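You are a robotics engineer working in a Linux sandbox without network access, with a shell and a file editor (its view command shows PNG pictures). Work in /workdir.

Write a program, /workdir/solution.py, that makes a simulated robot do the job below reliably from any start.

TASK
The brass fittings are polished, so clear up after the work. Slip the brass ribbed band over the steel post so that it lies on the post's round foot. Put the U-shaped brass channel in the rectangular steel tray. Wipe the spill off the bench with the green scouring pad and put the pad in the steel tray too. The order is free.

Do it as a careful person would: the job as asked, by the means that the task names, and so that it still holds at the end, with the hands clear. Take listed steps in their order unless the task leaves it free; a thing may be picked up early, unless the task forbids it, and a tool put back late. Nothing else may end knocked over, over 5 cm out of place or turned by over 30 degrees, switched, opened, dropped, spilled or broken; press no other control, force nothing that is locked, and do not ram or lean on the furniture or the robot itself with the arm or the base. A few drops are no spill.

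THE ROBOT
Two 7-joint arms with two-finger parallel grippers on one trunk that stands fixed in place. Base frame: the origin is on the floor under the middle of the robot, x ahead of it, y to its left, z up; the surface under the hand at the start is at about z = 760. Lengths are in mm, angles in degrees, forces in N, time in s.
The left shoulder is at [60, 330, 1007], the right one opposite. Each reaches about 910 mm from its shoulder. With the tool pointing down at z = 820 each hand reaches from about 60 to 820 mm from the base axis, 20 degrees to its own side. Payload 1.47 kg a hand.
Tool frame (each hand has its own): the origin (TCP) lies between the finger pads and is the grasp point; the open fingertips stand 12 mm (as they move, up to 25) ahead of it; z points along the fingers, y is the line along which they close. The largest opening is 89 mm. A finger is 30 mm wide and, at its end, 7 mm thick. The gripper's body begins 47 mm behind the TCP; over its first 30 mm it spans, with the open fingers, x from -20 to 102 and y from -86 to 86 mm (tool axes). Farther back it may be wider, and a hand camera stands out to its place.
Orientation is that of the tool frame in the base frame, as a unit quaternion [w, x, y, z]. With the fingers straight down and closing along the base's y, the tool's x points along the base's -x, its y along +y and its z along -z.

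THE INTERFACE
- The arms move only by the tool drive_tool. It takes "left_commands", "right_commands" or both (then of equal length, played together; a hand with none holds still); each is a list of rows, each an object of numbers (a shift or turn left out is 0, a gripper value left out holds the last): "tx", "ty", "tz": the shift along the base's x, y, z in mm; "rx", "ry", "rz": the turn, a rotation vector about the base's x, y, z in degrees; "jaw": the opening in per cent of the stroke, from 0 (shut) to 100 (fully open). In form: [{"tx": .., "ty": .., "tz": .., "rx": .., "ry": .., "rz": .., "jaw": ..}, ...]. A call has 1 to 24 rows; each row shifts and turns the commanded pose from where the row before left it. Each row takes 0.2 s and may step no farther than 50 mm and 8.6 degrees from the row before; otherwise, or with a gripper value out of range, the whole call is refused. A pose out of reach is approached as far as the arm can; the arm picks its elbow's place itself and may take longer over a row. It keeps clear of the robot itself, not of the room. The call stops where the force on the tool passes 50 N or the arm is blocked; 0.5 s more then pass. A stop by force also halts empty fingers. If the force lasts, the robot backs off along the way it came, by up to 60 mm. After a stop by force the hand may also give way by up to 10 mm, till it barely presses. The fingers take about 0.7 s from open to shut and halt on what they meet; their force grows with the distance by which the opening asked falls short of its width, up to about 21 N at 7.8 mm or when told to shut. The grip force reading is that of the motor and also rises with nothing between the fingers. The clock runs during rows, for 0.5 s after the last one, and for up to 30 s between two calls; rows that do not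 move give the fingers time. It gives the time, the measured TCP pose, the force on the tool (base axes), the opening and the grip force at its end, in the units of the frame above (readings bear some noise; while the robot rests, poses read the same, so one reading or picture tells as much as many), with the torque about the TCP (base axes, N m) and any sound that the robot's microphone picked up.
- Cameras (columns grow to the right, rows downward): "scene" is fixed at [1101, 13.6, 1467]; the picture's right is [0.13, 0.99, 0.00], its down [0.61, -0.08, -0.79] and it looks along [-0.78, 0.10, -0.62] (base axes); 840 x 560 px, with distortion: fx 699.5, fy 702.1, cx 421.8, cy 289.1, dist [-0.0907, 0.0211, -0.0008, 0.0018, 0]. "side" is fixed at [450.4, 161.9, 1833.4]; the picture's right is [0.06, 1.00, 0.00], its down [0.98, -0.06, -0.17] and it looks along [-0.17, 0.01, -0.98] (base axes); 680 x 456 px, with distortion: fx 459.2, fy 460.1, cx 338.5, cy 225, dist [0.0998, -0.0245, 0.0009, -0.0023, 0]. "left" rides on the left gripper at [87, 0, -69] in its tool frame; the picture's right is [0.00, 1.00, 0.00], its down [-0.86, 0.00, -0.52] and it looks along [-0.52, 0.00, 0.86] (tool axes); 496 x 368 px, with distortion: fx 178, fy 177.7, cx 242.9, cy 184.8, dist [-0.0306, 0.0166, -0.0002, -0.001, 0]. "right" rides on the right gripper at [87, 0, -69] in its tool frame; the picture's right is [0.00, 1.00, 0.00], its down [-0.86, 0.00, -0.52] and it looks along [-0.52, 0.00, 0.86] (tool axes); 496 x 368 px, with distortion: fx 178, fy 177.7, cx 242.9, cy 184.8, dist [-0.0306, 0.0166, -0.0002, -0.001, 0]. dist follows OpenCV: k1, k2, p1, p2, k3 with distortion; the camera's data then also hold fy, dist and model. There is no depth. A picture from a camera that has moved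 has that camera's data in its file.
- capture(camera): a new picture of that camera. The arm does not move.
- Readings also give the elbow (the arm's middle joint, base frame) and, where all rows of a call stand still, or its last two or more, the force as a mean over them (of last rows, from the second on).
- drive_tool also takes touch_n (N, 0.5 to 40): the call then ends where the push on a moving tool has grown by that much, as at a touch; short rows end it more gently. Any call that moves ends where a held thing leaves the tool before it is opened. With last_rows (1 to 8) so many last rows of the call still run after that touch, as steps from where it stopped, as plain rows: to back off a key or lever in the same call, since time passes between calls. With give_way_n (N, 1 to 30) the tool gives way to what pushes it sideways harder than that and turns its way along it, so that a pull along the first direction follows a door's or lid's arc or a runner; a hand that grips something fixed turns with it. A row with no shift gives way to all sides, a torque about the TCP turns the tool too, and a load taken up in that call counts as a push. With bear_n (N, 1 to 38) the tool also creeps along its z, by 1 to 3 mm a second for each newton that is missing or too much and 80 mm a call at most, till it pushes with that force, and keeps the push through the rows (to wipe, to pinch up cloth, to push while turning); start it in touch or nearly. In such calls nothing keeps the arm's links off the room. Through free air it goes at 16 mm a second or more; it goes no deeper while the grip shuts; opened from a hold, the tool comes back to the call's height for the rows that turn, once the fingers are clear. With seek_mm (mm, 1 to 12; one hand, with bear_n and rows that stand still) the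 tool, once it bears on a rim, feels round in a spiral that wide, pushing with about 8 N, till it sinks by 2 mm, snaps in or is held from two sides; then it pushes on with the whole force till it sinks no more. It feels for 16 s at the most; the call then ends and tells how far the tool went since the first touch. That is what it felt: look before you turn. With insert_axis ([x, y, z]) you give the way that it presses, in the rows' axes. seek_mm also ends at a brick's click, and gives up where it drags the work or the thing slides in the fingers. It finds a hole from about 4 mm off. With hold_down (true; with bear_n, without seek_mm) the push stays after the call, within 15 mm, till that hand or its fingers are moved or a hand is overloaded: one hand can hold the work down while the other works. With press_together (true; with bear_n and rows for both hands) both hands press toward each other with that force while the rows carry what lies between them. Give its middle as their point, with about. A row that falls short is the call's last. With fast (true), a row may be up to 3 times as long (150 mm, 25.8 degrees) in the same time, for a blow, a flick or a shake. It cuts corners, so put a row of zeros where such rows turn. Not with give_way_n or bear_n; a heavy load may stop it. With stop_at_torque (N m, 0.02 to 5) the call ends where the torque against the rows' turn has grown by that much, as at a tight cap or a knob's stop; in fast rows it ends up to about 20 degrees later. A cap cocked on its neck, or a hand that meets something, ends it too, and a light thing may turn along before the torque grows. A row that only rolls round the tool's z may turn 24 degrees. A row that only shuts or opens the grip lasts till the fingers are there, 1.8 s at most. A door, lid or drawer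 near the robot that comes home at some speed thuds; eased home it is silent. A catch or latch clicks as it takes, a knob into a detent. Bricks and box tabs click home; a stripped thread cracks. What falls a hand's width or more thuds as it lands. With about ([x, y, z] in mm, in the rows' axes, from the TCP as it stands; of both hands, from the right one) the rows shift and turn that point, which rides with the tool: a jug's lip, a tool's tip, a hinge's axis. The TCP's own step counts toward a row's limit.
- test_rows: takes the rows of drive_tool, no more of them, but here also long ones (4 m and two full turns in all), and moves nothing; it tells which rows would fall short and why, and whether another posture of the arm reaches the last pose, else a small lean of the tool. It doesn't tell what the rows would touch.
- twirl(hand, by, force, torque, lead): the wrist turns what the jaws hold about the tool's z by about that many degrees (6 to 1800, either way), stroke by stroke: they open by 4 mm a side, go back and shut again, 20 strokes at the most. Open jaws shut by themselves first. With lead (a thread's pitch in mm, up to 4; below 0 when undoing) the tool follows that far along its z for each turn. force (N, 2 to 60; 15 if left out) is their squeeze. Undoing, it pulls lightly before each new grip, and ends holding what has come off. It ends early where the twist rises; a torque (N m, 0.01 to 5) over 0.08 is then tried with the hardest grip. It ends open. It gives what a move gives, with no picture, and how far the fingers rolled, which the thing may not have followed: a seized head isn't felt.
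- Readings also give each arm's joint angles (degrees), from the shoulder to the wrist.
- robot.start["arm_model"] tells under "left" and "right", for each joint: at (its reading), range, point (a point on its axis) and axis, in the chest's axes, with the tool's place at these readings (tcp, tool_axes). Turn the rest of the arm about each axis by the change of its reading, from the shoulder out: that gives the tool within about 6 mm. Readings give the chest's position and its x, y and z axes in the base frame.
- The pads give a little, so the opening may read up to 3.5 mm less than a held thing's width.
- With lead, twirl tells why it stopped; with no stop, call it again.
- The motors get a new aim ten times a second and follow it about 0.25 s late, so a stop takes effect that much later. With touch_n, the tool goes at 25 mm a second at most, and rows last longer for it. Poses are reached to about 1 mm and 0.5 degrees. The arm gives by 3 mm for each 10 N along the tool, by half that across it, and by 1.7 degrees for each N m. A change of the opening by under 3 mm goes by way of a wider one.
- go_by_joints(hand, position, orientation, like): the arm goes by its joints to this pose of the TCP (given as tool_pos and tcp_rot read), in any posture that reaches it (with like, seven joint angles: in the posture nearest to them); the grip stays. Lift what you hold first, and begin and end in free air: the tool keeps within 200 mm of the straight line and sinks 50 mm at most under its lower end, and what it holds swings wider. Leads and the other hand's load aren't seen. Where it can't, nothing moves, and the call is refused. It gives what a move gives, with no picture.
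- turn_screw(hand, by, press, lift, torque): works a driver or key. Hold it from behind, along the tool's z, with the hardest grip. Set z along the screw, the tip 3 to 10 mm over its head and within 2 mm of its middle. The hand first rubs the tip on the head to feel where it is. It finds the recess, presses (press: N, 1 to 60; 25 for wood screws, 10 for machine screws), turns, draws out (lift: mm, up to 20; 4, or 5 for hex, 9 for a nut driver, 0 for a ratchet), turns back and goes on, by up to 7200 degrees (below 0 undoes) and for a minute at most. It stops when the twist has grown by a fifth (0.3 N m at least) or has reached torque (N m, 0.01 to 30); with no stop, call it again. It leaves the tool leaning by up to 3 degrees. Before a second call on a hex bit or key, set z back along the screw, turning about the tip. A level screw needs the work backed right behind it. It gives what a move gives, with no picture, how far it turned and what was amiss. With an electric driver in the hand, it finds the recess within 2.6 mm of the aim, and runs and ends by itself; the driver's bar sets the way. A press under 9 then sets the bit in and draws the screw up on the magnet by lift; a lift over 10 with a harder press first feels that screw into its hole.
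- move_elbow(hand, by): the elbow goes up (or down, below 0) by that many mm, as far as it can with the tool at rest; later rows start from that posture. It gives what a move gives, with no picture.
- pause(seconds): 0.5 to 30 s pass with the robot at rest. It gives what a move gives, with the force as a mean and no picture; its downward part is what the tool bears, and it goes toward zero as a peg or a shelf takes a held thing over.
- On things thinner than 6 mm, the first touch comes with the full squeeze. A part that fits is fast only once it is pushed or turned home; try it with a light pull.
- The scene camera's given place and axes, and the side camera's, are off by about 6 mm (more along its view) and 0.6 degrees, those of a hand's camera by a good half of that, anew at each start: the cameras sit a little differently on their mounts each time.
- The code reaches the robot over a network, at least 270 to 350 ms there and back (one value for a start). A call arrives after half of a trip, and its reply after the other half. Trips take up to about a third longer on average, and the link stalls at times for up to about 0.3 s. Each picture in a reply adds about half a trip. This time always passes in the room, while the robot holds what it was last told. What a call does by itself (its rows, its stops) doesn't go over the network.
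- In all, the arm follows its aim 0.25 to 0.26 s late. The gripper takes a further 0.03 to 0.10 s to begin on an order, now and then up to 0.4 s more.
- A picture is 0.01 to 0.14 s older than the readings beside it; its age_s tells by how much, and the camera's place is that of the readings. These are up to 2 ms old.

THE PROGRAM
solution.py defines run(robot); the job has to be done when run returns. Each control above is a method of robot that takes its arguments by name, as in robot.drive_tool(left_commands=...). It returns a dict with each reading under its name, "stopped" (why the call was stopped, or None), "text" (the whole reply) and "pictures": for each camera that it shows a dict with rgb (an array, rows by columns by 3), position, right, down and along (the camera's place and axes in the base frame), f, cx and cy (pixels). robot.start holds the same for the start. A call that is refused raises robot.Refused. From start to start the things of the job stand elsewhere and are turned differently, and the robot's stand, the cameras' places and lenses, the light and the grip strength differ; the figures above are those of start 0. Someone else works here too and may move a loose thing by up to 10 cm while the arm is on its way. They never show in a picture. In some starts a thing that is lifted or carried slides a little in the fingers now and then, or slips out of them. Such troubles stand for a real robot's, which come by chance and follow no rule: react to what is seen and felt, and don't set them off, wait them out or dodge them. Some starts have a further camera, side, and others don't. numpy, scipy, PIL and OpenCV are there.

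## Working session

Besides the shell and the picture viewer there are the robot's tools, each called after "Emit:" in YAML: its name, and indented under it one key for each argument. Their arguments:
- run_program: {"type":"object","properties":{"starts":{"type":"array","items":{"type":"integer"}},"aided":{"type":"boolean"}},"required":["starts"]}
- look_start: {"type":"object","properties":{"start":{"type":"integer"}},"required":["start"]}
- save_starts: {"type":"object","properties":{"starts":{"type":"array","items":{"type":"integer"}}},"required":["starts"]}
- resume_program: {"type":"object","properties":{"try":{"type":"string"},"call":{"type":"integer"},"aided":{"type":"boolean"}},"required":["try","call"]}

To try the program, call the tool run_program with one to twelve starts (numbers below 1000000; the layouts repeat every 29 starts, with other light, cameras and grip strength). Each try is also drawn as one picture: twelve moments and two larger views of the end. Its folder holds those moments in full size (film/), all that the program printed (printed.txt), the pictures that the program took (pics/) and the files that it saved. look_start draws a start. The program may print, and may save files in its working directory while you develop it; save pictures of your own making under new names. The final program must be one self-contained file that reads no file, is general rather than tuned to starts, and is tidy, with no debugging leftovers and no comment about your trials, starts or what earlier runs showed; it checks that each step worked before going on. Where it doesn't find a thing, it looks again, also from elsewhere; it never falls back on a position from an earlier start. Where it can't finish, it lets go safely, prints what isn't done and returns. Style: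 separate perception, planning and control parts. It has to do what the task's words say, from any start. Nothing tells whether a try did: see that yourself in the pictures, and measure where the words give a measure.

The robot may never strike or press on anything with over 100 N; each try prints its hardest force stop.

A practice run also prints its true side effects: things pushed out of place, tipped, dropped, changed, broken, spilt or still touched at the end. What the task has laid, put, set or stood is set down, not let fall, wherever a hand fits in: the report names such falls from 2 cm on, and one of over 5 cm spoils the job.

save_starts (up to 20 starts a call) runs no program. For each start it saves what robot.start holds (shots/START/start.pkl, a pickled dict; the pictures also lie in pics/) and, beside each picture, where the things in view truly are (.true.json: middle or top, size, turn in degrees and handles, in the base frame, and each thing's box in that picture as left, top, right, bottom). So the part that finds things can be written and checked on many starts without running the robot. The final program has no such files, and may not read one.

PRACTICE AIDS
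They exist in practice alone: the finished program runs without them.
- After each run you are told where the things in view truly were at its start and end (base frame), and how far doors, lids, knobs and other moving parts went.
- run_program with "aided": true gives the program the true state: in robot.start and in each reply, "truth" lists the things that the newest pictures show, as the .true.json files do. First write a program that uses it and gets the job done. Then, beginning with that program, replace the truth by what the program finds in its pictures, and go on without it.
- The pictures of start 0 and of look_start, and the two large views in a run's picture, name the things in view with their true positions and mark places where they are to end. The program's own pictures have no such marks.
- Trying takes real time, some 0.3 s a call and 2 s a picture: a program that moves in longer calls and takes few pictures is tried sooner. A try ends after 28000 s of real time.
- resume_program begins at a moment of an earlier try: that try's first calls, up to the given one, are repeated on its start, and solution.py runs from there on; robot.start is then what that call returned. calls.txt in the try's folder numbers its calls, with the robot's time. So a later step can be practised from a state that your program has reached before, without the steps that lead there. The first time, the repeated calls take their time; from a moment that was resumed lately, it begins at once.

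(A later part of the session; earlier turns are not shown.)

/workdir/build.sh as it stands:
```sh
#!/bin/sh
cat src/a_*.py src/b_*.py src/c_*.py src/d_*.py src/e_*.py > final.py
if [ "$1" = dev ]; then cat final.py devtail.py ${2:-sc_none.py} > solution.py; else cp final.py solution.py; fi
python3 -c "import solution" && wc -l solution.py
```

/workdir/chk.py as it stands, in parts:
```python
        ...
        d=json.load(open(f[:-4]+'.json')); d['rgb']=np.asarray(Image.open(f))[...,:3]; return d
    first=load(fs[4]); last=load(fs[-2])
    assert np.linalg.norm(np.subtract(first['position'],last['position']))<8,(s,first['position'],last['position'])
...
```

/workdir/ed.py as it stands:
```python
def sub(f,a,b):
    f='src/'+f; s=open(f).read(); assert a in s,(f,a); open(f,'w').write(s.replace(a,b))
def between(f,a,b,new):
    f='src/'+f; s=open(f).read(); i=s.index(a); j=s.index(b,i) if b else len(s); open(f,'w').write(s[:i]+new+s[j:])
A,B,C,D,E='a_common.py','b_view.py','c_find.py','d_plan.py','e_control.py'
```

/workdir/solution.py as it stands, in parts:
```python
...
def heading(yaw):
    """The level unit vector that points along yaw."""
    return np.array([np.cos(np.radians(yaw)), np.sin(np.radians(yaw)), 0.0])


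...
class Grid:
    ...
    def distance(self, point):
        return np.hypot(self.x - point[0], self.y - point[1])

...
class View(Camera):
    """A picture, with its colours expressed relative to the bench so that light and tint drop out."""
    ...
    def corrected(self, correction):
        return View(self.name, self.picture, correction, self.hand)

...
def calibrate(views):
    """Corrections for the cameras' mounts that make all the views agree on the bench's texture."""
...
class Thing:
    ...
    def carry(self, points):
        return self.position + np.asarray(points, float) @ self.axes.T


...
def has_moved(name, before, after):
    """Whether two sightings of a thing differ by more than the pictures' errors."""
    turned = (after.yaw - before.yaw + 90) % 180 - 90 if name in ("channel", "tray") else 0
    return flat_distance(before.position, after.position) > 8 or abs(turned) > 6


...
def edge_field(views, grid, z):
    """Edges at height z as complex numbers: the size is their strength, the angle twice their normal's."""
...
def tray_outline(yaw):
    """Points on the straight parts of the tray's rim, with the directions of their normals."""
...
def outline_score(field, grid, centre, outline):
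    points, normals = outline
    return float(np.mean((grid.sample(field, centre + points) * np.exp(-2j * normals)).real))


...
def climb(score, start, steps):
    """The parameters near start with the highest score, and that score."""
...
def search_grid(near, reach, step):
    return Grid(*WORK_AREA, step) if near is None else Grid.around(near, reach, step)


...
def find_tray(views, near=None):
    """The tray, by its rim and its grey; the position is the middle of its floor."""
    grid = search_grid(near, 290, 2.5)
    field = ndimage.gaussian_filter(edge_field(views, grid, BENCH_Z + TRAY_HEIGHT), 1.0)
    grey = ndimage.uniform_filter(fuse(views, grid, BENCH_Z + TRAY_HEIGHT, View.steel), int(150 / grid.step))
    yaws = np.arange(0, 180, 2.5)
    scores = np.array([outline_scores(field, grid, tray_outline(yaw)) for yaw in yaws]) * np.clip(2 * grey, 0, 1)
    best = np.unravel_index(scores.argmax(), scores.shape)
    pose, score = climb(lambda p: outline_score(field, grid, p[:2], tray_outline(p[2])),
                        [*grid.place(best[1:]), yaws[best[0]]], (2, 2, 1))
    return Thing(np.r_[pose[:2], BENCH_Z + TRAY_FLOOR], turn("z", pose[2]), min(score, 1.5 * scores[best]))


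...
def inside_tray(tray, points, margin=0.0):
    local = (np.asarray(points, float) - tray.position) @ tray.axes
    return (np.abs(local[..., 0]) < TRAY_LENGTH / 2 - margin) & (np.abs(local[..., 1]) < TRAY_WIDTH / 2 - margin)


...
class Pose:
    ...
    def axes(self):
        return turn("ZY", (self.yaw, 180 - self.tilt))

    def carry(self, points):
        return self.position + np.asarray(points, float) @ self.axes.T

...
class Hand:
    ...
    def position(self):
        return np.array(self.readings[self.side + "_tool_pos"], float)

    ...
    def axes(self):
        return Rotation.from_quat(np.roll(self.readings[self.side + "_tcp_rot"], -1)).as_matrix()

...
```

View /workdir/viz/a.png

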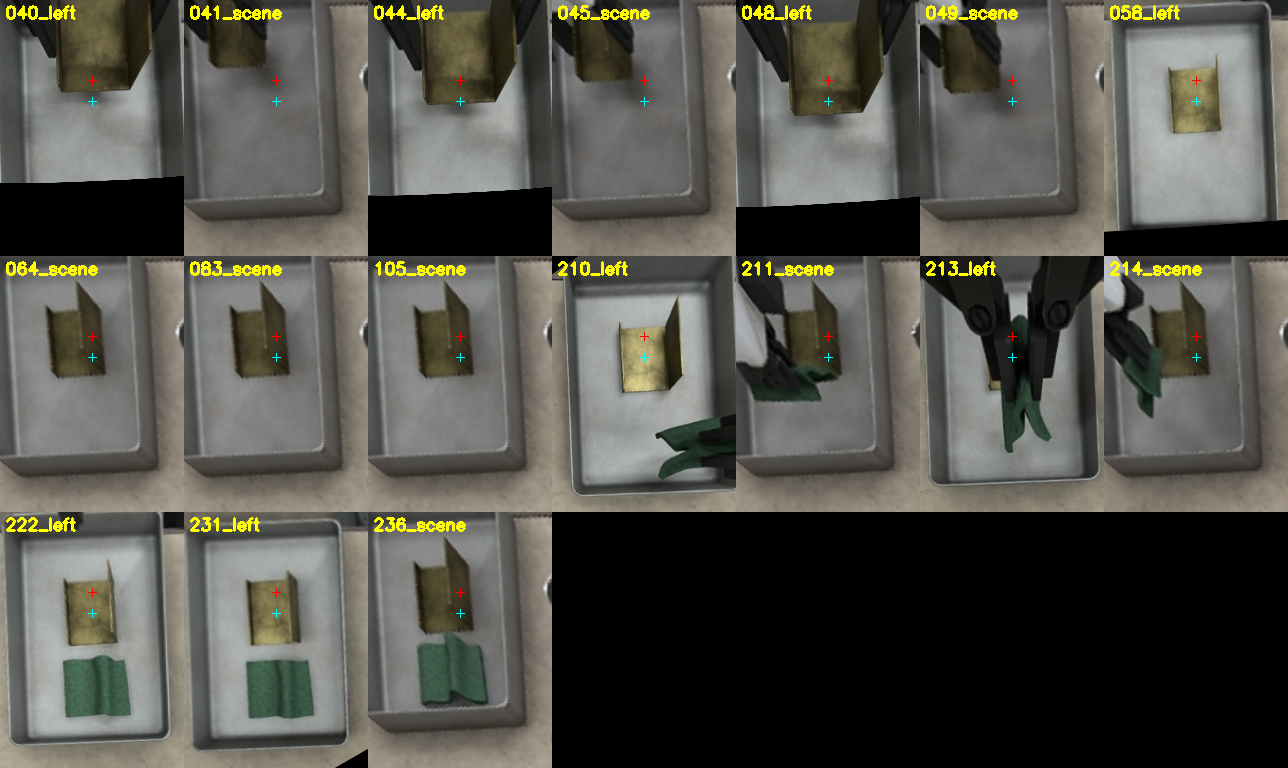

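```bash
cd /workdir && cat > t31.py <<'EOF'
import sys, glob, json, pickle, os, numpy as np, cv2
from PIL import Image
from multiprocessing import Pool
import solution as S
np.set_printoptions(precision=1,suppress=True)
T=np.array([[0,1,0],[-0.857,0,-0.515],[-0.515,0,0.857]]).T
def load(f):
    d=json.load(open(f[:-4]+'.json')); d['rgb']=np.asarray(Image.open(f))[...,:3]; return d
def hand(d,op):
    R=np.array([d[k] for k in('right','down','along')]).T; ax=R@T.T
    return np.array(d['position'])-ax@[87,0,-69],ax,op
def prep(run):
    L=sorted(glob.glob(run+'/pics/*_left.png')); C=sorted(glob.glob(run+'/pics/*_scene.png'))
    views=[S.View('left',d,np.zeros(6),hand(d,88.8)) for d in map(load,L[1:6])]+[S.View('scene',load(C[1]))]
    c=S.calibrate(views); views=[v.corrected(c[v.name]) for v in views]
    tray=S.find_tray(views); cases=[]
    for f in L[6:]:
        g=f[:-12]+'%03d_scene.png'%(int(f[-12:-9])+1)
        if not os.path.exists(g): continue
        d=load(f); p=hand(d,0)[0]
        if p[2]<900 and S.inside_tray(tray,p,-10): cases.append((f[-12:-9],d,hand(d,58 if p[2]<860 else 12),load(g)))
    return run,c,tray,cases
if __name__=='__main__':
    cv2.setNumThreads(1)
    runs=sorted(glob.glob('runs/03[012]_start*'))
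    with Pool(4) as p: data=p.map(prep,runs)
    pickle.dump(data,open('tray_cases.pkl','wb'))
EOF
cat > t32.py <<'EOF'
import pickle, numpy as np, cv2, solution as S
from scipy import ndimage
from multiprocessing import Pool
np.set_printoptions(precision=1,suppress=True)
def one(x):
    run,c,tray,cases=x; out=[]
    for n,d,h,sc in cases:
        v=[S.View('left',d,c['left'],h),S.View('scene',sc,c['scene'])]
        t=S.find_tray(v,tray.position); g=S.search_grid(tray.position,290,2.5)
        field=ndimage.gaussian_filter(S.edge_field(v,g,800),1.0)
        s=lambda t:S.outline_score(field,g,t.position[:2],S.tray_outline(t.yaw))
        out.append((run[5:],n,(t.position-tray.position)[:2]@tray.axes[:2,:2],round((t.yaw-tray.yaw+90)%180-90,1),round(t.score,2),round(s(t),2),round(s(tray),2),S.has_moved('tray',tray,t)))
    return out
if __name__=='__main__':
    cv2.setNumThreads(1)
    with Pool(4) as p: R=sum(p.map(one,pickle.load(open('tray_cases.pkl','rb'))),[])
    for r in R:
        if r[-1] or np.hypot(*r[2])>4 or r[4]<0.42: print(*r)
    print(len(R),'cases; moved',sum(r[-1] for r in R),'score pct',np.percentile([r[4] for r in R],[0,10,50,90]).round(2).tolist())
EOF
time python3 t31.py && time python3 t32.py
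```

```text
030_start106 041 [ 61.8 228.9] -75.3 0.23 0.23 0.48 True
030_start20 160 [19.6 -1.5] -0.3 0.48 0.48 0.44 True
030_start20 163 [19.5 -1.4] -0.3 0.48 0.48 0.44 True
030_start27 040 [ 4.  -1.5] 1.3 0.56 0.56 0.47 False
031_start106 041 [ 59.7 229.4] -75.2 0.23 0.23 0.49 True
032_start203 041 [ 3.9 -1.1] -0.5 0.59 0.59 0.54 False
032_start204 040 [15.8 -2.2] 0.8 0.53 0.53 0.45 True
032_start204 044 [29.1 -2.3] 1.3 0.52 0.52 0.45 True
032_start204 048 [26.5 -2.8] 1.1 0.43 0.43 0.42 True
032_start206 040 [-3.1  3.8] 1.4 0.53 0.53 0.42 False
032_start206 180 [-1.7  4.2] -0.2 0.53 0.53 0.44 False
032_start208 041 [ 4.3 -1.2] -0.6 0.62 0.62 0.56 False
57 cases; moved 7 score pct [0.23, 0.48, 0.55, 0.6]
real	3m15.123s
user	5m52.439s
sys	0m23.250s

real	1m25.984s
user	2m42.685s
sys	0m5.259s
```

```bash
cd /workdir && python3 - <<'EOF'
from ed import *
sub(C,'''    """The tray, by its rim and its grey; the position is the middle of its floor."""
''','''    """The tray, by its rim and its grey; the position is the middle of its floor. With an end hidden it fits
    about as well shifted lengthwise, so the place where it was last seen is favoured a little."""
''')
sub(C,'''    best = np.unravel_index(scores.argmax(), scores.shape)
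    pose, score = climb(lambda p: outline_score(field, grid, p[:2], tray_outline(p[2])),''','''    favour = 1.0 if near is None else 1 + 0.2 * (grid.distance(near) < 5)
    best = np.unravel_index((favour * scores).argmax(), scores.shape)
    pose, score = climb(lambda p: outline_score(field, grid, p[:2], tray_outline(p[2])),''')
EOF
./build.sh; awk 'length>120' solution.py
cat > t33.py <<'EOF'
import pickle, numpy as np, cv2, solution as S
from multiprocessing import Pool
np.set_printoptions(precision=1,suppress=True)
def one(x):
    run,c,tray,cases=x; out=[]; rng=np.random.default_rng(len(run)+int(run.split('start')[1]))
    for n,d,h,sc in cases:
        v=[S.View('left',d,c['left'],h),S.View('scene',sc,c['scene'])]
        for kind,off in (('same',(0,0)),('along',(rng.choice([-1,1])*rng.uniform(25,100),0)),('any',S.heading(rng.uniform(0,360))[:2]*rng.uniform(25,100))):
            t=S.find_tray(v,tray.carry((*off,0)))
            out.append((kind,run[5:],n,np.array(off,float),(t.position-tray.position)[:2]@tray.axes[:2,:2],round(t.score,2)))
    return out
if __name__=='__main__':
    cv2.setNumThreads(1)
    with Pool(3) as p: R=sum(p.map(one,pickle.load(open('tray_cases.pkl','rb'))),[])
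    for k in ('same','along','any'):
        Q=[r for r in R if r[0]==k]; bad=[r for r in Q if np.hypot(*r[4])>8]
        print(k,len(Q),'off by >8:',len(bad))
        for r in bad: print('   ',*r[1:])
EOF
time python3 t33.py
```

```text
1650 solution.py
same 57 off by >8: 0
along 57 off by >8: 8
    030_start20 160 [-76.2   0. ] [19.7 -1.5] 0.49
    030_start20 163 [-43.5   0. ] [19.5 -1.4] 0.48
    030_start21 178 [48.9  0. ] [40.7 -0.6] 0.43
    030_start27 040 [28.3  0. ] [24.8 -1.6] 0.44
    031_start106 041 [-29.   0.] [-23.    1.3] 0.27
    032_start204 040 [-44.7   0. ] [15.6 -2.2] 0.53
    032_start204 044 [-48.9   0. ] [29.  -2.3] 0.52
    032_start204 048 [-32.6   0. ] [26.5 -2.8] 0.43
any 57 off by >8: 8
    030_start106 041 [ 7.2 38.2] [113.  196.8] 0.21
    030_start20 160 [-65.   -4.5] [19.5 -1.6] 0.48
    030_start20 163 [31.1 38.7] [19.5 -1.4] 0.48
    030_start21 178 [-93.7  30.4] [-301.9   35.6] 0.42
    031_start106 041 [ 7.2 38.2] [109.5 200.5] 0.21
    032_start204 040 [ 61.6 -43.3] [15.6 -2.3] 0.53
    032_start204 044 [ 34.2 -32.9] [29.  -2.3] 0.52
    032_start204 048 [-28.1 -38.2] [26.4 -2.8] 0.43
real	4m15.303s
user	7m51.633s
sys	0m30.769s
```

```bash
cd /workdir && python3 - <<'EOF'
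from ed import *
sub(C,"favour = 1.0 if near is None else 1 + 0.2 * (grid.distance(near) < 5)","favour = 1.0 if near is None else (grid.distance(near) < 135) + 0.2 * (grid.distance(near) < 5)")
EOF
./build.sh; awk 'length>120' solution.py; cp solution.py final_v3.py; md5sum solution.py; diff final_v2.py solution.py; python3 t33.py | grep -E "^(same|along|any)|start21"
```

```text
1650 solution.py
cc9c3f8ceff65eda582407137fc196a4  solution.py
394c394,395
<     """The tray, by its rim and its grey; the position is the middle of its floor."""
---
>     """The tray, by its rim and its grey; the position is the middle of its floor. With an end hidden it fits
>     about as well shifted lengthwise, so the place where it was last seen is favoured a little."""
400c401,402
<     best = np.unravel_index(scores.argmax(), scores.shape)
---
>     favour = 1.0 if near is None else (grid.distance(near) < 135) + 0.2 * (grid.distance(near) < 5)
>     best = np.unravel_index((favour * scores).argmax(), scores.shape)
same 57 off by >8: 0
along 57 off by >8: 8
    030_start21 178 [48.9  0. ] [40.7 -0.6] 0.43
any 57 off by >8: 5
```

Emit:
run_program:
  starts: [299,300,301,302,303,304,305,306,307,308,310,312]
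  aided: false

```text
start 299: the program ran to its end; ended at 435 s after 192 calls; force stops 0; side effects: none; picture: runs/033_start299/film.png
truly, at the start (base frame, mm): brass ribbed band middle [460.0, 545.0, 775.0], turned -31.0 degrees; ring post top [550.0, 90.0, 766.0], turned -90.0 degrees; brass channel middle [363.0, 402.0, 780.0], turned -146.0 degrees; steel tray middle [459.0, -185.0, 780.0], turned -94.0 degrees; scouring pad middle [670.0, 419.0, 765.0]; steel tray top [459.0, -185.0, 764.0], turned 176.0 degrees; ring post middle [550.0, 90.0, 843.0], turned -90.0 degrees; rusty plate middle [696.0, 68.0, 761.0], turned -90.0 degrees; scrap plate middle [696.0, 158.0, 761.0], turned -90.0 degrees; cement flake middle [795.0, 20.0, 762.0], turned 29.0 degrees; angle iron middle [699.0, 241.0, 777.0], turned 171.0 degrees; polish tin middle [700.0, -290.0, 774.0], turned -90.0 degrees
truly, at the end (base frame, mm): brass ribbed band middle [552.0, 91.0, 781.0], turned -36.0 degrees; ring post top [550.0, 90.0, 766.0], turned -90.0 degrees; brass channel middle [466.0, -122.0, 784.0], turned 86.0 degrees; steel tray middle [459.0, -185.0, 780.0], turned -94.0 degrees; scouring pad middle [451.0, -223.0, 772.0]; steel tray top [459.0, -185.0, 764.0], turned 176.0 degrees; stone chip middle [708.0, 394.0, 763.0], turned -125.0 degrees; stone chip middle [709.0, 459.0, 764.0], turned -162.0 degrees; stone chip middle [698.0, 315.0, 767.0], turned -33.0 degrees; stone chip middle [718.0, 332.0, 764.0], turned -17.0 degrees; stone chip middle [710.0, 280.0, 768.0], turned -59.0 degrees; stone chip middle [751.0, 358.0, 763.0], turned -40.0 degrees; angle iron middle [699.0, 241.0, 777.0], turned 171.0 degrees; stone chip middle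 [765.0, 415.0, 762.0], turned -72.0 degrees; stone chip middle [745.0, 309.0, 763.0], turned 16.0 degrees; stone chip middle [767.0, 329.0, 763.0], turned -1.0 degrees
The job is done.

start 300: the program ran to its end; ended at 422 s after 190 calls; force stops 0; side effects: none; picture: runs/033_start300/film.png
truly, at the start (base frame, mm): brass ribbed band middle [459.0, 405.0, 775.0], turned -59.0 degrees; ring post top [600.0, 90.0, 766.0], turned -90.0 degrees; brass channel middle [567.0, 282.0, 780.0], turned 92.0 degrees; steel tray middle [513.0, -164.0, 780.0], turned 120.0 degrees; scouring pad middle [719.0, 419.0, 765.0]; steel tray top [513.0, -164.0, 764.0], turned 30.0 degrees; ring post middle [600.0, 90.0, 843.0], turned -90.0 degrees
truly, at the end (base frame, mm): brass ribbed band middle [600.0, 91.0, 781.0], turned -59.0 degrees; ring post top [600.0, 90.0, 766.0], turned -90.0 degrees; brass channel middle [486.0, -116.0, 784.0], turned -60.0 degrees; steel tray middle [513.0, -164.0, 780.0], turned 120.0 degrees; scouring pad middle [520.0, -215.0, 772.0]; steel tray top [513.0, -164.0, 764.0], turned 30.0 degrees; stone chip middle [758.0, 394.0, 763.0], turned -125.0 degrees; stone chip middle [759.0, 459.0, 764.0], turned -162.0 degrees; stone chip middle [748.0, 316.0, 767.0], turned -33.0 degrees; stone chip middle [768.0, 332.0, 764.0], turned -17.0 degrees; stone chip middle [760.0, 280.0, 768.0], turned -59.0 degrees; angle iron middle [749.0, 241.0, 777.0], turned 171.0 degrees; ring post middle [600.0, 90.0, 843.0], turned -90.0 degrees; stone chip middle [801.0, 358.0, 763.0], turned -40.0 degrees; stone chip middle [795.0, 309.0, 763.0], turned 16.0 degrees; stone chip middle [717.0, 667.0, 763.0], turned 69.0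 degrees
The job is done.

start 301: the program ran to its end; ended at 402 s after 167 calls; force stops 0; side effects: none; picture: runs/033_start301/film.png
truly, at the start (base frame, mm): brass ribbed band middle [554.0, 586.0, 775.0], turned -67.0 degrees; ring post top [550.0, 90.0, 766.0], turned -90.0 degrees; brass channel middle [539.0, 213.0, 780.0], turned -65.0 degrees; steel tray middle [425.0, -147.0, 780.0], turned 55.0 degrees; scouring pad middle [669.0, 419.0, 765.0]; steel tray top [425.0, -147.0, 764.0], turned -35.0 degrees; ring post middle [550.0, 90.0, 843.0], turned -90.0 degrees; stone chip middle [698.0, 316.0, 767.0], turned -33.0 degrees; angle iron middle [699.0, 241.0, 777.0], turned 171.0 degrees; stone chip middle [710.0, 280.0, 768.0], turned -59.0 degrees; rusty plate middle [696.0, 68.0, 761.0], turned -90.0 degrees; stone chip middle [718.0, 332.0, 764.0], turned -17.0 degrees; scrap plate middle [696.0, 158.0, 761.0], turned -90.0 degrees
truly, at the end (base frame, mm): brass ribbed band middle [550.0, 92.0, 781.0], turned -72.0 degrees; ring post top [550.0, 90.0, 766.0], turned -90.0 degrees; brass channel middle [461.0, -96.0, 784.0], turned -125.0 degrees; steel tray middle [425.0, -147.0, 780.0], turned 55.0 degrees; scouring pad middle [397.0, -197.0, 771.0]; steel tray top [425.0, -147.0, 764.0], turned -35.0 degrees; stone chip middle [708.0, 394.0, 763.0], turned -125.0 degrees; stone chip middle [709.0, 459.0, 764.0], turned -163.0 degrees; stone chip middle [698.0, 316.0, 767.0], turned -33.0 degrees; stone chip middle [718.0, 332.0, 764.0], turned -17.0 degrees; stone chip middle [710.0, 280.0, 768.0], turned -59.0 degrees; stone chip middle [751.0, 358.0, 763.0], turned -40.0 degrees; angle iron middle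 [699.0, 241.0, 777.0], turned 171.0 degrees; stone chip middle [765.0, 415.0, 762.0], turned -72.0 degrees; stone chip middle [745.0, 309.0, 763.0], turned 16.0 degrees; stone chip middle [767.0, 329.0, 763.0], turned -1.0 degrees
The job is done.

start 302: the program ran to its end; ended at 423 s after 176 calls; force stops 0; side effects: none; picture: runs/033_start302/film.png
truly, at the start (base frame, mm): brass ribbed band middle [608.0, 405.0, 775.0], turned 8.0 degrees; ring post top [600.0, 140.0, 766.0], turned -90.0 degrees; brass channel middle [427.0, 483.0, 780.0], turned 161.0 degrees; steel tray middle [492.0, -93.0, 780.0], turned 44.0 degrees; scouring pad middle [719.0, 469.0, 765.0]; steel tray top [492.0, -93.0, 764.0], turned -46.0 degrees; ring post middle [600.0, 140.0, 843.0], turned -90.0 degrees
truly, at the end (base frame, mm): brass ribbed band middle [599.0, 143.0, 781.0], turned 24.0 degrees; ring post top [600.0, 140.0, 766.0], turned -90.0 degrees; brass channel middle [451.0, -134.0, 784.0], turned -135.0 degrees; steel tray middle [492.0, -93.0, 780.0], turned 44.0 degrees; scouring pad middle [535.0, -61.0, 771.0]; steel tray top [492.0, -93.0, 764.0], turned -46.0 degrees; ring post middle [600.0, 140.0, 843.0], turned -90.0 degrees
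The job is done.

start 303: the program ran to its end; ended at 420 s after 186 calls; force stops 0; side effects: none; picture: runs/033_start303/film.png
truly, at the start (base frame, mm): brass ribbed band middle [481.0, 548.0, 775.0], turned -23.0 degrees; ring post top [500.0, 90.0, 766.0], turned -90.0 degrees; brass channel middle [456.0, 281.0, 780.0], turned -167.0 degrees; steel tray middle [398.0, -182.0, 780.0], turned 143.0 degrees; scouring pad middle [620.0, 419.0, 765.0]; steel tray top [398.0, -182.0, 764.0], turned 53.0 degrees; ring post middle [500.0, 90.0, 843.0], turned -90.0 degrees; stone chip middle [648.0, 315.0, 767.0], turned -33.0 degrees; stone chip middle [658.0, 394.0, 763.0], turned -125.0 degrees; stone chip middle [659.0, 458.0, 765.0], turned -161.0 degrees; stone chip middle [668.0, 332.0, 764.0], turned -17.0 degrees; stone chip middle [660.0, 280.0, 768.0], turned -59.0 degrees; rusty plate middle [646.0, 68.0, 761.0], turned -90.0 degrees; angle iron middle [649.0, 241.0, 777.0], turned 171.0 degrees; stone chip middle [701.0, 358.0, 763.0], turned -40.0 degrees; stone chip middle [695.0, 309.0, 763.0], turned 16.0 degrees
truly, at the end (base frame, mm): brass ribbed band middle [501.0, 91.0, 781.0], turned -33.0 degrees; ring post top [500.0, 90.0, 766.0], turned -90.0 degrees; brass channel middle [352.0, -146.0, 784.0], turned 143.0 degrees; steel tray middle [398.0, -182.0, 780.0], turned 143.0 degrees; scouring pad middle [441.0, -228.0, 773.0]; steel tray top [398.0, -182.0, 764.0], turned 53.0 degrees; stone chip middle [658.0, 394.0, 763.0], turned -125.0 degrees; stone chip middle [659.0, 459.0, 764.0], turned -163.0 degrees; stone chip middle [648.0, 315.0, 767.0], turned -33.0 degrees; stone chip middle [668.0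, 332.0, 764.0], turned -17.0 degrees; stone chip middle [660.0, 280.0, 768.0], turned -59.0 degrees; stone chip middle [701.0, 358.0, 763.0], turned -40.0 degrees; stone chip middle [695.0, 309.0, 763.0], turned 16.0 degrees; angle iron middle [649.0, 241.0, 777.0], turned 171.0 degrees; stone chip middle [717.0, 329.0, 763.0], turned -1.0 degrees; stone chip middle [699.0, 277.0, 765.0], turned -80.0 degrees
The job is done.

start 304: the program ran to its end; ended at 393 s after 173 calls; force stops 0; side effects: none; picture: runs/033_start304/film.png
truly, at the start (base frame, mm): brass ribbed band middle [556.0, 479.0, 775.0], turned 85.0 degrees; ring post top [550.0, 90.0, 766.0], turned -90.0 degrees; brass channel middle [530.0, 208.0, 780.0], turned -49.0 degrees; steel tray middle [472.0, -130.0, 780.0], turned 163.0 degrees; scouring pad middle [670.0, 419.0, 765.0]; steel tray top [472.0, -130.0, 764.0], turned 73.0 degrees; stone chip middle [709.0, 458.0, 765.0], turned -161.0 degrees; stone chip middle [698.0, 315.0, 767.0], turned -33.0 degrees; stone chip middle [718.0, 332.0, 764.0], turned -17.0 degrees; ring post middle [550.0, 90.0, 843.0], turned -90.0 degrees; stone chip middle [710.0, 280.0, 768.0], turned -59.0 degrees; stone chip middle [751.0, 358.0, 763.0], turned -40.0 degrees; angle iron middle [699.0, 241.0, 777.0], turned 171.0 degrees; stone chip middle [745.0, 309.0, 763.0], turned 16.0 degrees; stone chip middle [767.0, 329.0, 763.0], turned -1.0 degrees; stone chip middle [749.0, 277.0, 765.0], turned -80.0 degrees
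truly, at the end (base frame, mm): brass ribbed band middle [549.0, 91.0, 781.0], turned 79.0 degrees; ring post top [550.0, 90.0, 766.0], turned -90.0 degrees; brass channel middle [415.0, -112.0, 784.0], turned -17.0 degrees; steel tray middle [472.0, -130.0, 780.0], turned 163.0 degrees; scouring pad middle [530.0, -153.0, 771.0]; steel tray top [472.0, -130.0, 764.0], turned 73.0 degrees; stone chip middle [708.0, 394.0, 763.0], turned -125.0 degrees; stone chip middle [709.0, 459.0, 764.0], turned -164.0 degrees; stone chip middle [698.0, 315.0, 767.0], turned -33.0 degrees; stone chip middle [718.0, 332.0, 764.0], turned -17.0 degrees; stone chip middle [710.0, 280.0, 768.0], turned -59.0 degrees; stone chip middle [751.0, 358.0, 763.0], turned -40.0 degrees; angle iron middle [699.0, 241.0, 777.0], turned 171.0 degrees; stone chip middle [745.0, 309.0, 763.0], turned 16.0 degrees; stone chip middle [767.0, 329.0, 763.0], turned -1.0 degrees; stone chip middle [749.0, 277.0, 765.0], turned -80.0 degrees
The job is done.

start 305: the program ran to its end; ended at 400 s after 177 calls; force stops 0; side effects: none; picture: runs/033_start305/film.png
truly, at the start (base frame, mm): brass ribbed band middle [305.0, 287.0, 775.0], turned 88.0 degrees; ring post top [500.0, 90.0, 766.0], turned -90.0 degrees; brass channel middle [407.0, 489.0, 780.0], turned 32.0 degrees; steel tray middle [413.0, -159.0, 780.0], turned 100.0 degrees; scouring pad middle [619.0, 419.0, 765.0]; steel tray top [413.0, -159.0, 764.0], turned 10.0 degrees; ring post middle [500.0, 90.0, 843.0], turned -90.0 degrees; rusty plate middle [646.0, 68.0, 761.0], turned -90.0 degrees; scrap plate middle [646.0, 158.0, 761.0], turned -90.0 degrees; angle iron middle [649.0, 241.0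, 777.0], turned 171.0 degrees; stone chip middle [659.0, 459.0, 765.0], turned -161.0 degrees; stone chip middle [617.0, 667.0, 763.0], turned 69.0 degrees; stone chip middle [648.0, 316.0, 767.0], turned -33.0 degrees; stone chip middle [668.0, 332.0, 764.0], turned -17.0 degrees; cement flake middle [776.0, 100.0, 762.0], turned 13.0 degrees; sheet offcut middle [602.0, 702.0, 761.0], turned -90.0 degrees
truly, at the end (base frame, mm): brass ribbed band middle [500.0, 93.0, 781.0], turned 97.0 degrees; ring post top [500.0, 90.0, 766.0], turned -90.0 degrees; brass channel middle [404.0, -98.0, 784.0], turned -80.0 degrees; steel tray middle [413.0, -159.0, 780.0], turned 100.0 degrees; scouring pad middle [418.0, -217.0, 772.0]; steel tray top [413.0, -159.0, 764.0], turned 10.0 degrees; stone chip middle [658.0, 394.0, 763.0], turned -125.0 degrees; stone chip middle [659.0, 459.0, 764.0], turned -162.0 degrees; stone chip middle [648.0, 316.0, 767.0], turned -33.0 degrees; stone chip middle [668.0, 332.0, 764.0], turned -17.0 degrees; stone chip middle [660.0, 280.0, 768.0], turned -59.0 degrees; stone chip middle [701.0, 358.0, 763.0], turned -40.0 degrees; stone chip middle [715.0, 415.0, 762.0], turned -72.0 degrees; stone chip middle [695.0, 309.0, 763.0], turned 16.0 degrees; angle iron middle [649.0, 241.0, 777.0], turned 171.0 degrees; stone chip middle [717.0, 329.0, 763.0], turned -1.0 degrees
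The job is done.

start 306: the program ran to its end; ended at 487 s after 215 calls; force stops 0; side effects: none; picture: runs/033_start306/film.png
truly, at the start (base frame, mm): brass ribbed band middle [377.0, 577.0, 775.0], turned -160.0 degrees; ring post top [550.0, 90.0, 766.0], turned -90.0 degrees; brass channel middle [565.0, 200.0, 780.0], turned 85.0 degrees; steel tray middle [453.0, -157.0, 780.0], turned -69.0 degrees; scouring pad middle [670.0, 419.0, 765.0]; steel tray top [453.0, -157.0, 764.0], turned -159.0 degrees; ring post middle [550.0, 90.0, 843.0], turned -90.0 degrees; rusty plate middle [696.0, 68.0, 761.0], turned -90.0 degrees; polish tin middle [700.0, -290.0, 774.0], turned -90.0 degrees
truly, at the end (base frame, mm): brass ribbed band middle [550.0, 92.0, 781.0], turned -166.0 degrees; ring post top [550.0, 90.0, 766.0], turned -90.0 degrees; brass channel middle [433.0, -98.0, 784.0], turned -69.0 degrees; steel tray middle [453.0, -157.0, 780.0], turned -69.0 degrees; scouring pad middle [475.0, -206.0, 771.0]; steel tray top [453.0, -157.0, 764.0], turned -159.0 degrees; stone chip middle [708.0, 394.0, 763.0], turned -125.0 degrees; stone chip middle [709.0, 460.0, 764.0], turned -166.0 degrees; stone chip middle [698.0, 315.0, 767.0], turned -33.0 degrees; stone chip middle [718.0, 332.0, 764.0], turned -17.0 degrees; stone chip middle [710.0, 280.0, 768.0], turned -59.0 degrees; angle iron middle [699.0, 241.0, 777.0], turned 171.0 degrees; stone chip middle [767.0, 329.0, 763.0], turned -1.0 degrees; stone chip middle [749.0, 277.0, 765.0], turned -80.0 degrees; stone chip middle [667.0, 667.0, 763.0], turned 69.0 degrees; ring post middle [550.0, 90.0, 843.0], turned -90.0 degrees
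Setback: the channel has slipped from the fingers
The job is done.

start 307: the program ran to its end; ended at 404 s after 177 calls; force stops 0; side effects: none; picture: runs/033_start307/film.png
truly, at the start (base frame, mm): brass ribbed band middle [505.0, 634.0, 775.0], turned -173.0 degrees; ring post top [550.0, 90.0, 766.0], turned -90.0 degrees; brass channel middle [455.0, 387.0, 780.0], turned -140.0 degrees; steel tray middle [419.0, -120.0, 780.0], turned 78.0 degrees; scouring pad middle [670.0, 419.0, 765.0]; steel tray top [419.0, -120.0, 764.0], turned -12.0 degrees; ring post middle [550.0, 90.0, 843.0], turned -90.0 degrees; stone chip middle [698.0, 315.0, 767.0], turned -33.0 degrees; stone chip middle [710.0, 280.0, 768.0], turned -59.0 degrees; angle iron middle [699.0, 241.0, 777.0], turned 171.0 degrees; stone chip middle [718.0, 332.0, 764.0], turned -17.0 degrees; stone chip middle [709.0, 458.0, 765.0], turned -161.0 degrees
truly, at the end (base frame, mm): brass ribbed band middle [552.0, 92.0, 781.0], turned -178.0 degrees; ring post top [550.0, 90.0, 766.0], turned -90.0 degrees; brass channel middle [434.0, -59.0, 784.0], turned 77.0 degrees; steel tray middle [419.0, -120.0, 780.0], turned 78.0 degrees; scouring pad middle [412.0, -172.0, 770.0]; steel tray top [419.0, -120.0, 764.0], turned -12.0 degrees; stone chip middle [708.0, 394.0, 763.0], turned -125.0 degrees; stone chip middle [709.0, 460.0, 764.0], turned -166.0 degrees; stone chip middle [698.0, 315.0, 767.0], turned -33.0 degrees; stone chip middle [718.0, 332.0, 764.0], turned -17.0 degrees; stone chip middle [710.0, 280.0, 768.0], turned -59.0 degrees; stone chip middle [751.0, 358.0, 763.0], turned -40.0 degrees; angle iron middle [699.0, 241.0, 777.0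], turned 171.0 degrees; stone chip middle [765.0, 415.0, 762.0], turned -72.0 degrees; stone chip middle [745.0, 309.0, 763.0], turned 16.0 degrees; stone chip middle [767.0, 329.0, 763.0], turned -1.0 degrees
The job is done.

start 308: the program ran to its end; ended at 420 s after 185 calls; force stops 0; side effects: none; picture: runs/033_start308/film.png
truly, at the start (base frame, mm): brass ribbed band middle [440.0, 405.0, 775.0], turned 159.0 degrees; ring post top [550.0, 90.0, 766.0], turned -90.0 degrees; brass channel middle [550.0, 387.0, 780.0], turned 11.0 degrees; steel tray middle [477.0, -156.0, 780.0], turned 66.0 degrees; scouring pad middle [670.0, 419.0, 765.0]; steel tray top [477.0, -156.0, 764.0], turned -24.0 degrees; ring post middle [550.0, 90.0, 843.0], turned -90.0 degrees; stone chip middle [698.0, 315.0, 767.0], turned -33.0 degrees; stone chip middle [708.0, 394.0, 763.0], turned -125.0 degrees; stone chip middle [718.0, 332.0, 764.0], turned -17.0 degrees; stone chip middle [710.0, 280.0, 768.0], turned -59.0 degrees; stone chip middle [709.0, 458.0, 765.0], turned -161.0 degrees; angle iron middle [699.0, 241.0, 777.0], turned 171.0 degrees; stone chip middle [751.0, 358.0, 763.0], turned -40.0 degrees; stone chip middle [745.0, 309.0, 763.0], turned 16.0 degrees; stone chip middle [749.0, 277.0, 765.0], turned -80.0 degrees
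truly, at the end (base frame, mm): brass ribbed band middle [549.0, 92.0, 781.0], turned 154.0 degrees; ring post top [550.0, 90.0, 766.0], turned -90.0 degrees; brass channel middle [500.0, -101.0, 784.0], turned 66.0 degrees; steel tray middle [477.0, -156.0, 780.0], turned 66.0 degrees; scouring pad middle [461.0, -202.0, 772.0]; steel tray top [477.0, -156.0, 764.0], turned -24.0 degrees; stone chip middle [708.0, 394.0, 763.0], turned -126.0 degrees; stone chip middle [709.0, 459.0, 764.0], turned -164.0 degrees; stone chip middle [698.0, 315.0, 767.0], turned -33.0 degrees; stone chip middle [718.0, 332.0, 764.0], turned -17.0 degrees; stone chip middle [710.0, 280.0, 768.0], turned -59.0 degrees; stone chip middle [751.0, 358.0, 763.0], turned -40.0 degrees; angle iron middle [699.0, 241.0, 777.0], turned 171.0 degrees; stone chip middle [765.0, 415.0, 762.0], turned -72.0 degrees; stone chip middle [745.0, 309.0, 763.0], turned 16.0 degrees; stone chip middle [767.0, 329.0, 763.0], turned -1.0 degrees
The job is done.

start 310: the program ran to its end; ended at 367 s after 164 calls; force stops 0; side effects: none; picture: runs/033_start310/film.png
truly, at the start (base frame, mm): brass ribbed band middle [364.0, 595.0, 775.0], turned 59.0 degrees; ring post top [500.0, 140.0, 766.0], turned -90.0 degrees; brass channel middle [346.0, 124.0, 780.0], turned -177.0 degrees; steel tray middle [418.0, -53.0, 780.0], turned 9.0 degrees; scouring pad middle [619.0, 469.0, 765.0]; steel tray top [418.0, -53.0, 764.0], turned -81.0 degrees; ring post middle [500.0, 140.0, 843.0], turned -90.0 degrees; rusty plate middle [646.0, 118.0, 761.0], turned -90.0 degrees; scrap plate middle [646.0, 208.0, 761.0], turned -90.0 degrees
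truly, at the end (base frame, mm): brass ribbed band middle [500.0, 144.0, 781.0], turned 60.0 degrees; ring post top [500.0, 140.0, 766.0], turned -90.0 degrees; brass channel middle [359.0, -60.0, 784.0], turned -171.0 degrees; steel tray middle [418.0, -53.0, 780.0], turned 9.0 degrees; scouring pad middle [478.0, -48.0, 772.0]; steel tray top [418.0, -53.0, 764.0], turned -81.0 degrees; stone chip middle [648.0, 366.0, 767.0], turned -33.0 degrees; stone chip middle [658.0, 445.0, 763.0], turned -125.0 degrees; stone chip middle [668.0, 382.0, 764.0], turned -17.0 degrees; stone chip middle [660.0, 330.0, 768.0], turned -59.0 degrees; stone chip middle [659.0, 509.0, 764.0], turned -164.0 degrees; angle iron middle [649.0, 291.0, 777.0], turned 171.0 degrees; stone chip middle [701.0, 408.0, 763.0], turned -40.0 degrees; stone chip middle [695.0, 359.0, 763.0], turned 16.0 degrees; stone chip middle [699.0, 327.0, 765.0], turned -80.0 degrees; stone chip middle [717.0, 379.0, 763.0], turned -1.0 degrees
The job is done.

start 312: the program ran to its end; ended at 408 s after 185 calls; force stops 0; side effects: none; picture: runs/033_start312/film.png
truly, at the start (base frame, mm): brass ribbed band middle [441.0, 549.0, 775.0], turned 5.0 degrees; ring post top [550.0, 140.0, 766.0], turned -90.0 degrees; brass channel middle [381.0, 401.0, 780.0], turned -117.0 degrees; steel tray middle [417.0, -89.0, 780.0], turned 69.0 degrees; scouring pad middle [669.0, 469.0, 765.0]; steel tray top [417.0, -89.0, 764.0], turned -21.0 degrees; ring post middle [550.0, 140.0, 843.0], turned -90.0 degrees; rusty plate middle [696.0, 118.0, 761.0], turned -90.0 degrees; scrap plate middle [696.0, 208.0, 761.0], turned -90.0 degrees; stone chip middle [698.0, 366.0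, 767.0], turned -33.0 degrees; stone chip middle [708.0, 445.0, 763.0], turned -125.0 degrees; cement flake middle [794.0, 70.0, 762.0], turned 29.0 degrees; stone chip middle [709.0, 509.0, 765.0], turned -161.0 degrees; polish tin middle [700.0, -240.0, 774.0], turned -90.0 degrees; stone chip middle [718.0, 382.0, 764.0], turned -17.0 degrees; stone chip middle [710.0, 330.0, 768.0], turned -59.0 degrees
truly, at the end (base frame, mm): brass ribbed band middle [549.0, 141.0, 781.0], turned 2.0 degrees; ring post top [550.0, 140.0, 766.0], turned -90.0 degrees; brass channel middle [442.0, -31.0, 784.0], turned -111.0 degrees; steel tray middle [417.0, -89.0, 780.0], turned 69.0 degrees; scouring pad middle [416.0, -129.0, 774.0]; steel tray top [417.0, -89.0, 764.0], turned -21.0 degrees; stone chip middle [698.0, 366.0, 767.0], turned -33.0 degrees; stone chip middle [708.0, 445.0, 763.0], turned -125.0 degrees; stone chip middle [718.0, 382.0, 764.0], turned -17.0 degrees; stone chip middle [710.0, 330.0, 768.0], turned -59.0 degrees; stone chip middle [709.0, 510.0, 764.0], turned -166.0 degrees; angle iron middle [699.0, 291.0, 777.0], turned 171.0 degrees; ring post middle [550.0, 140.0, 843.0], turned -90.0 degrees; stone chip middle [751.0, 408.0, 763.0], turned -40.0 degrees; stone chip middle [745.0, 359.0, 763.0], turned 16.0 degrees; stone chip middle [749.0, 327.0, 765.0], turned -80.0 degrees
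The job is done.
```

```bash
cd /workdir && python3 chk.py 033 "{299:(550,90),300:(600,90),301:(550,90),302:(600,140),303:(500,90),304:(550,90),305:(500,90),306:(550,90),307:(550,90),308:(550,90),310:(500,140),312:(550,140)}"; md5sum solution.py runs/033_start312/solution.py; python3 - <<'EOF'
import glob
from PIL import Image
import numpy as np
Image.open('viz/wipe_check.png').resize((1120,636)).save('viz/wipe_check.png')
Image.open('viz/end_check.png').resize((1008,800)).save('viz/end_check.png')
Image.open('runs/033_start306/film.png').crop((0,0,1280,400)).save('viz/a.png')
EOF
```

```text
cc9c3f8ceff65eda582407137fc196a4  solution.py
cc9c3f8ceff65eda582407137fc196a4  runs/033_start312/solution.pyTraceback (most recent call last):
  File "/workdir/chk.py", line 11, in <module>
    assert np.linalg.norm(np.subtract(first['position'],last['position']))<8,(s,first['position'],last['position'])
           ^^^^^^^^^^^^^^^^^^^^^^^^^^^^^^^^^^^^^^^^^^^^^^^^^^^^^^^^^^^^^^^^^
AssertionError: (302, [586.2, 182.6, 1100.3], [575.1, 86.3, 1090.5])
```

View /workdir/viz/wipe_check.png

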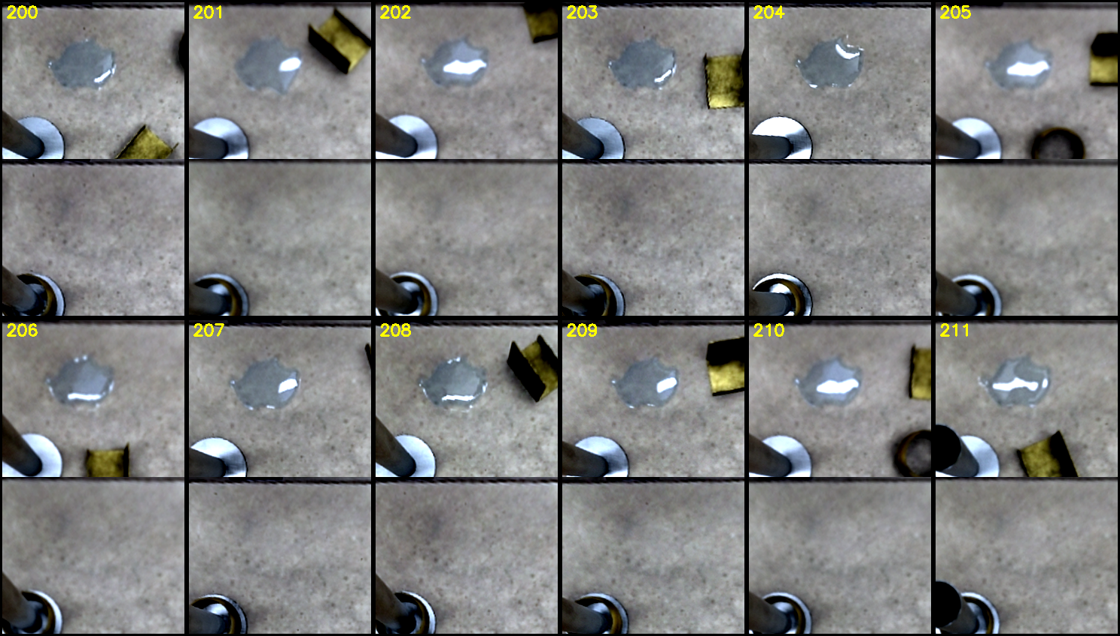

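View /workdir/viz/end_check.png

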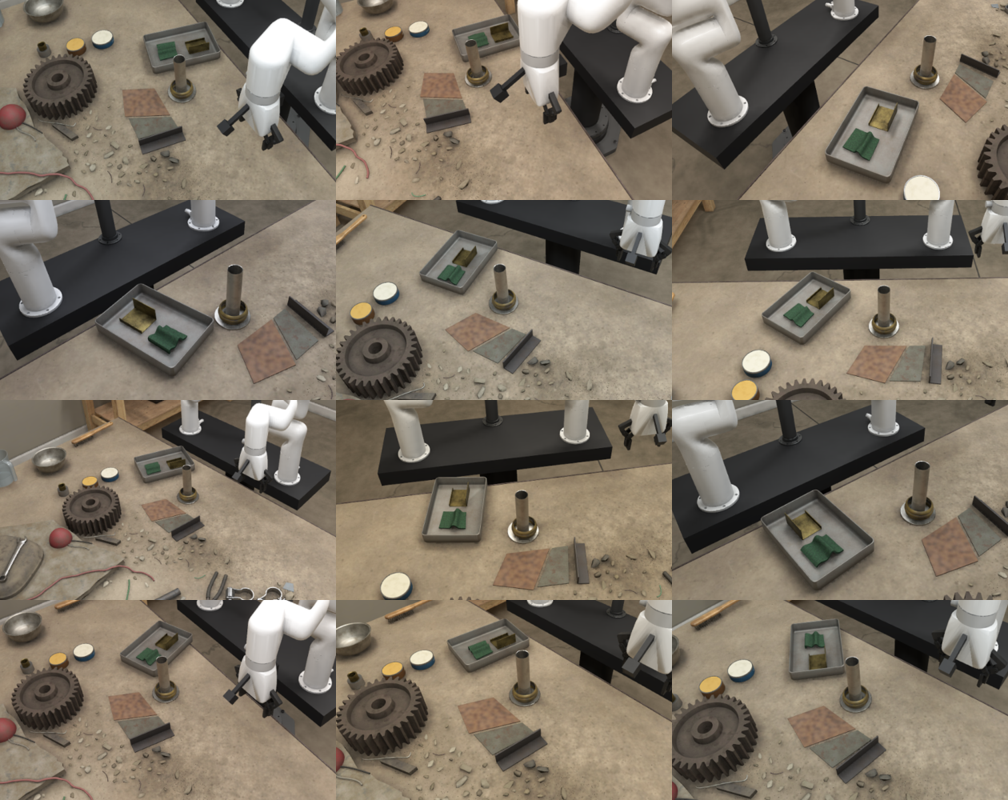

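View /workdir/viz/a.png

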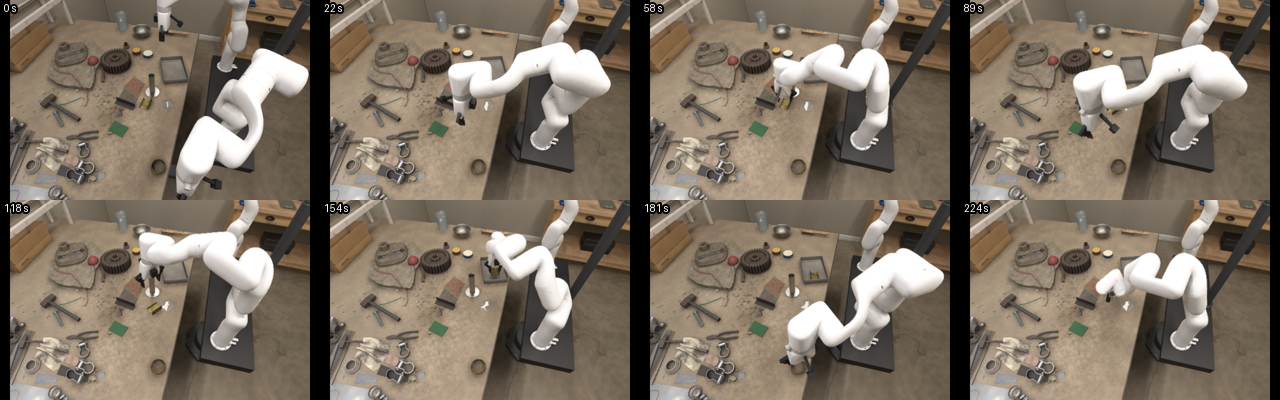

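```bash
cd /workdir && rm viz/wipe_check.png viz/end_check.png && sed -i "s/last=load(fs\[-2\])/last=next(d for d in map(load,fs[:-11:-1]) if np.linalg.norm(np.subtract(first['position'],d['position']))<8)/" chk.py && python3 chk.py 033 "{299:(550,90),300:(600,90),301:(550,90),302:(600,140),303:(500,90),304:(550,90),305:(500,90),306:(550,90),307:(550,90),308:(550,90),310:(500,140),312:(550,140)}" && python3 - <<'EOF'
from PIL import Image
Image.open('viz/wipe_check.png').resize((1120,636)).save('viz/wipe_check.png')
Image.open('viz/end_check.png').resize((1008,800)).save('viz/end_check.png')
EOF
```

```text
(no output)
```

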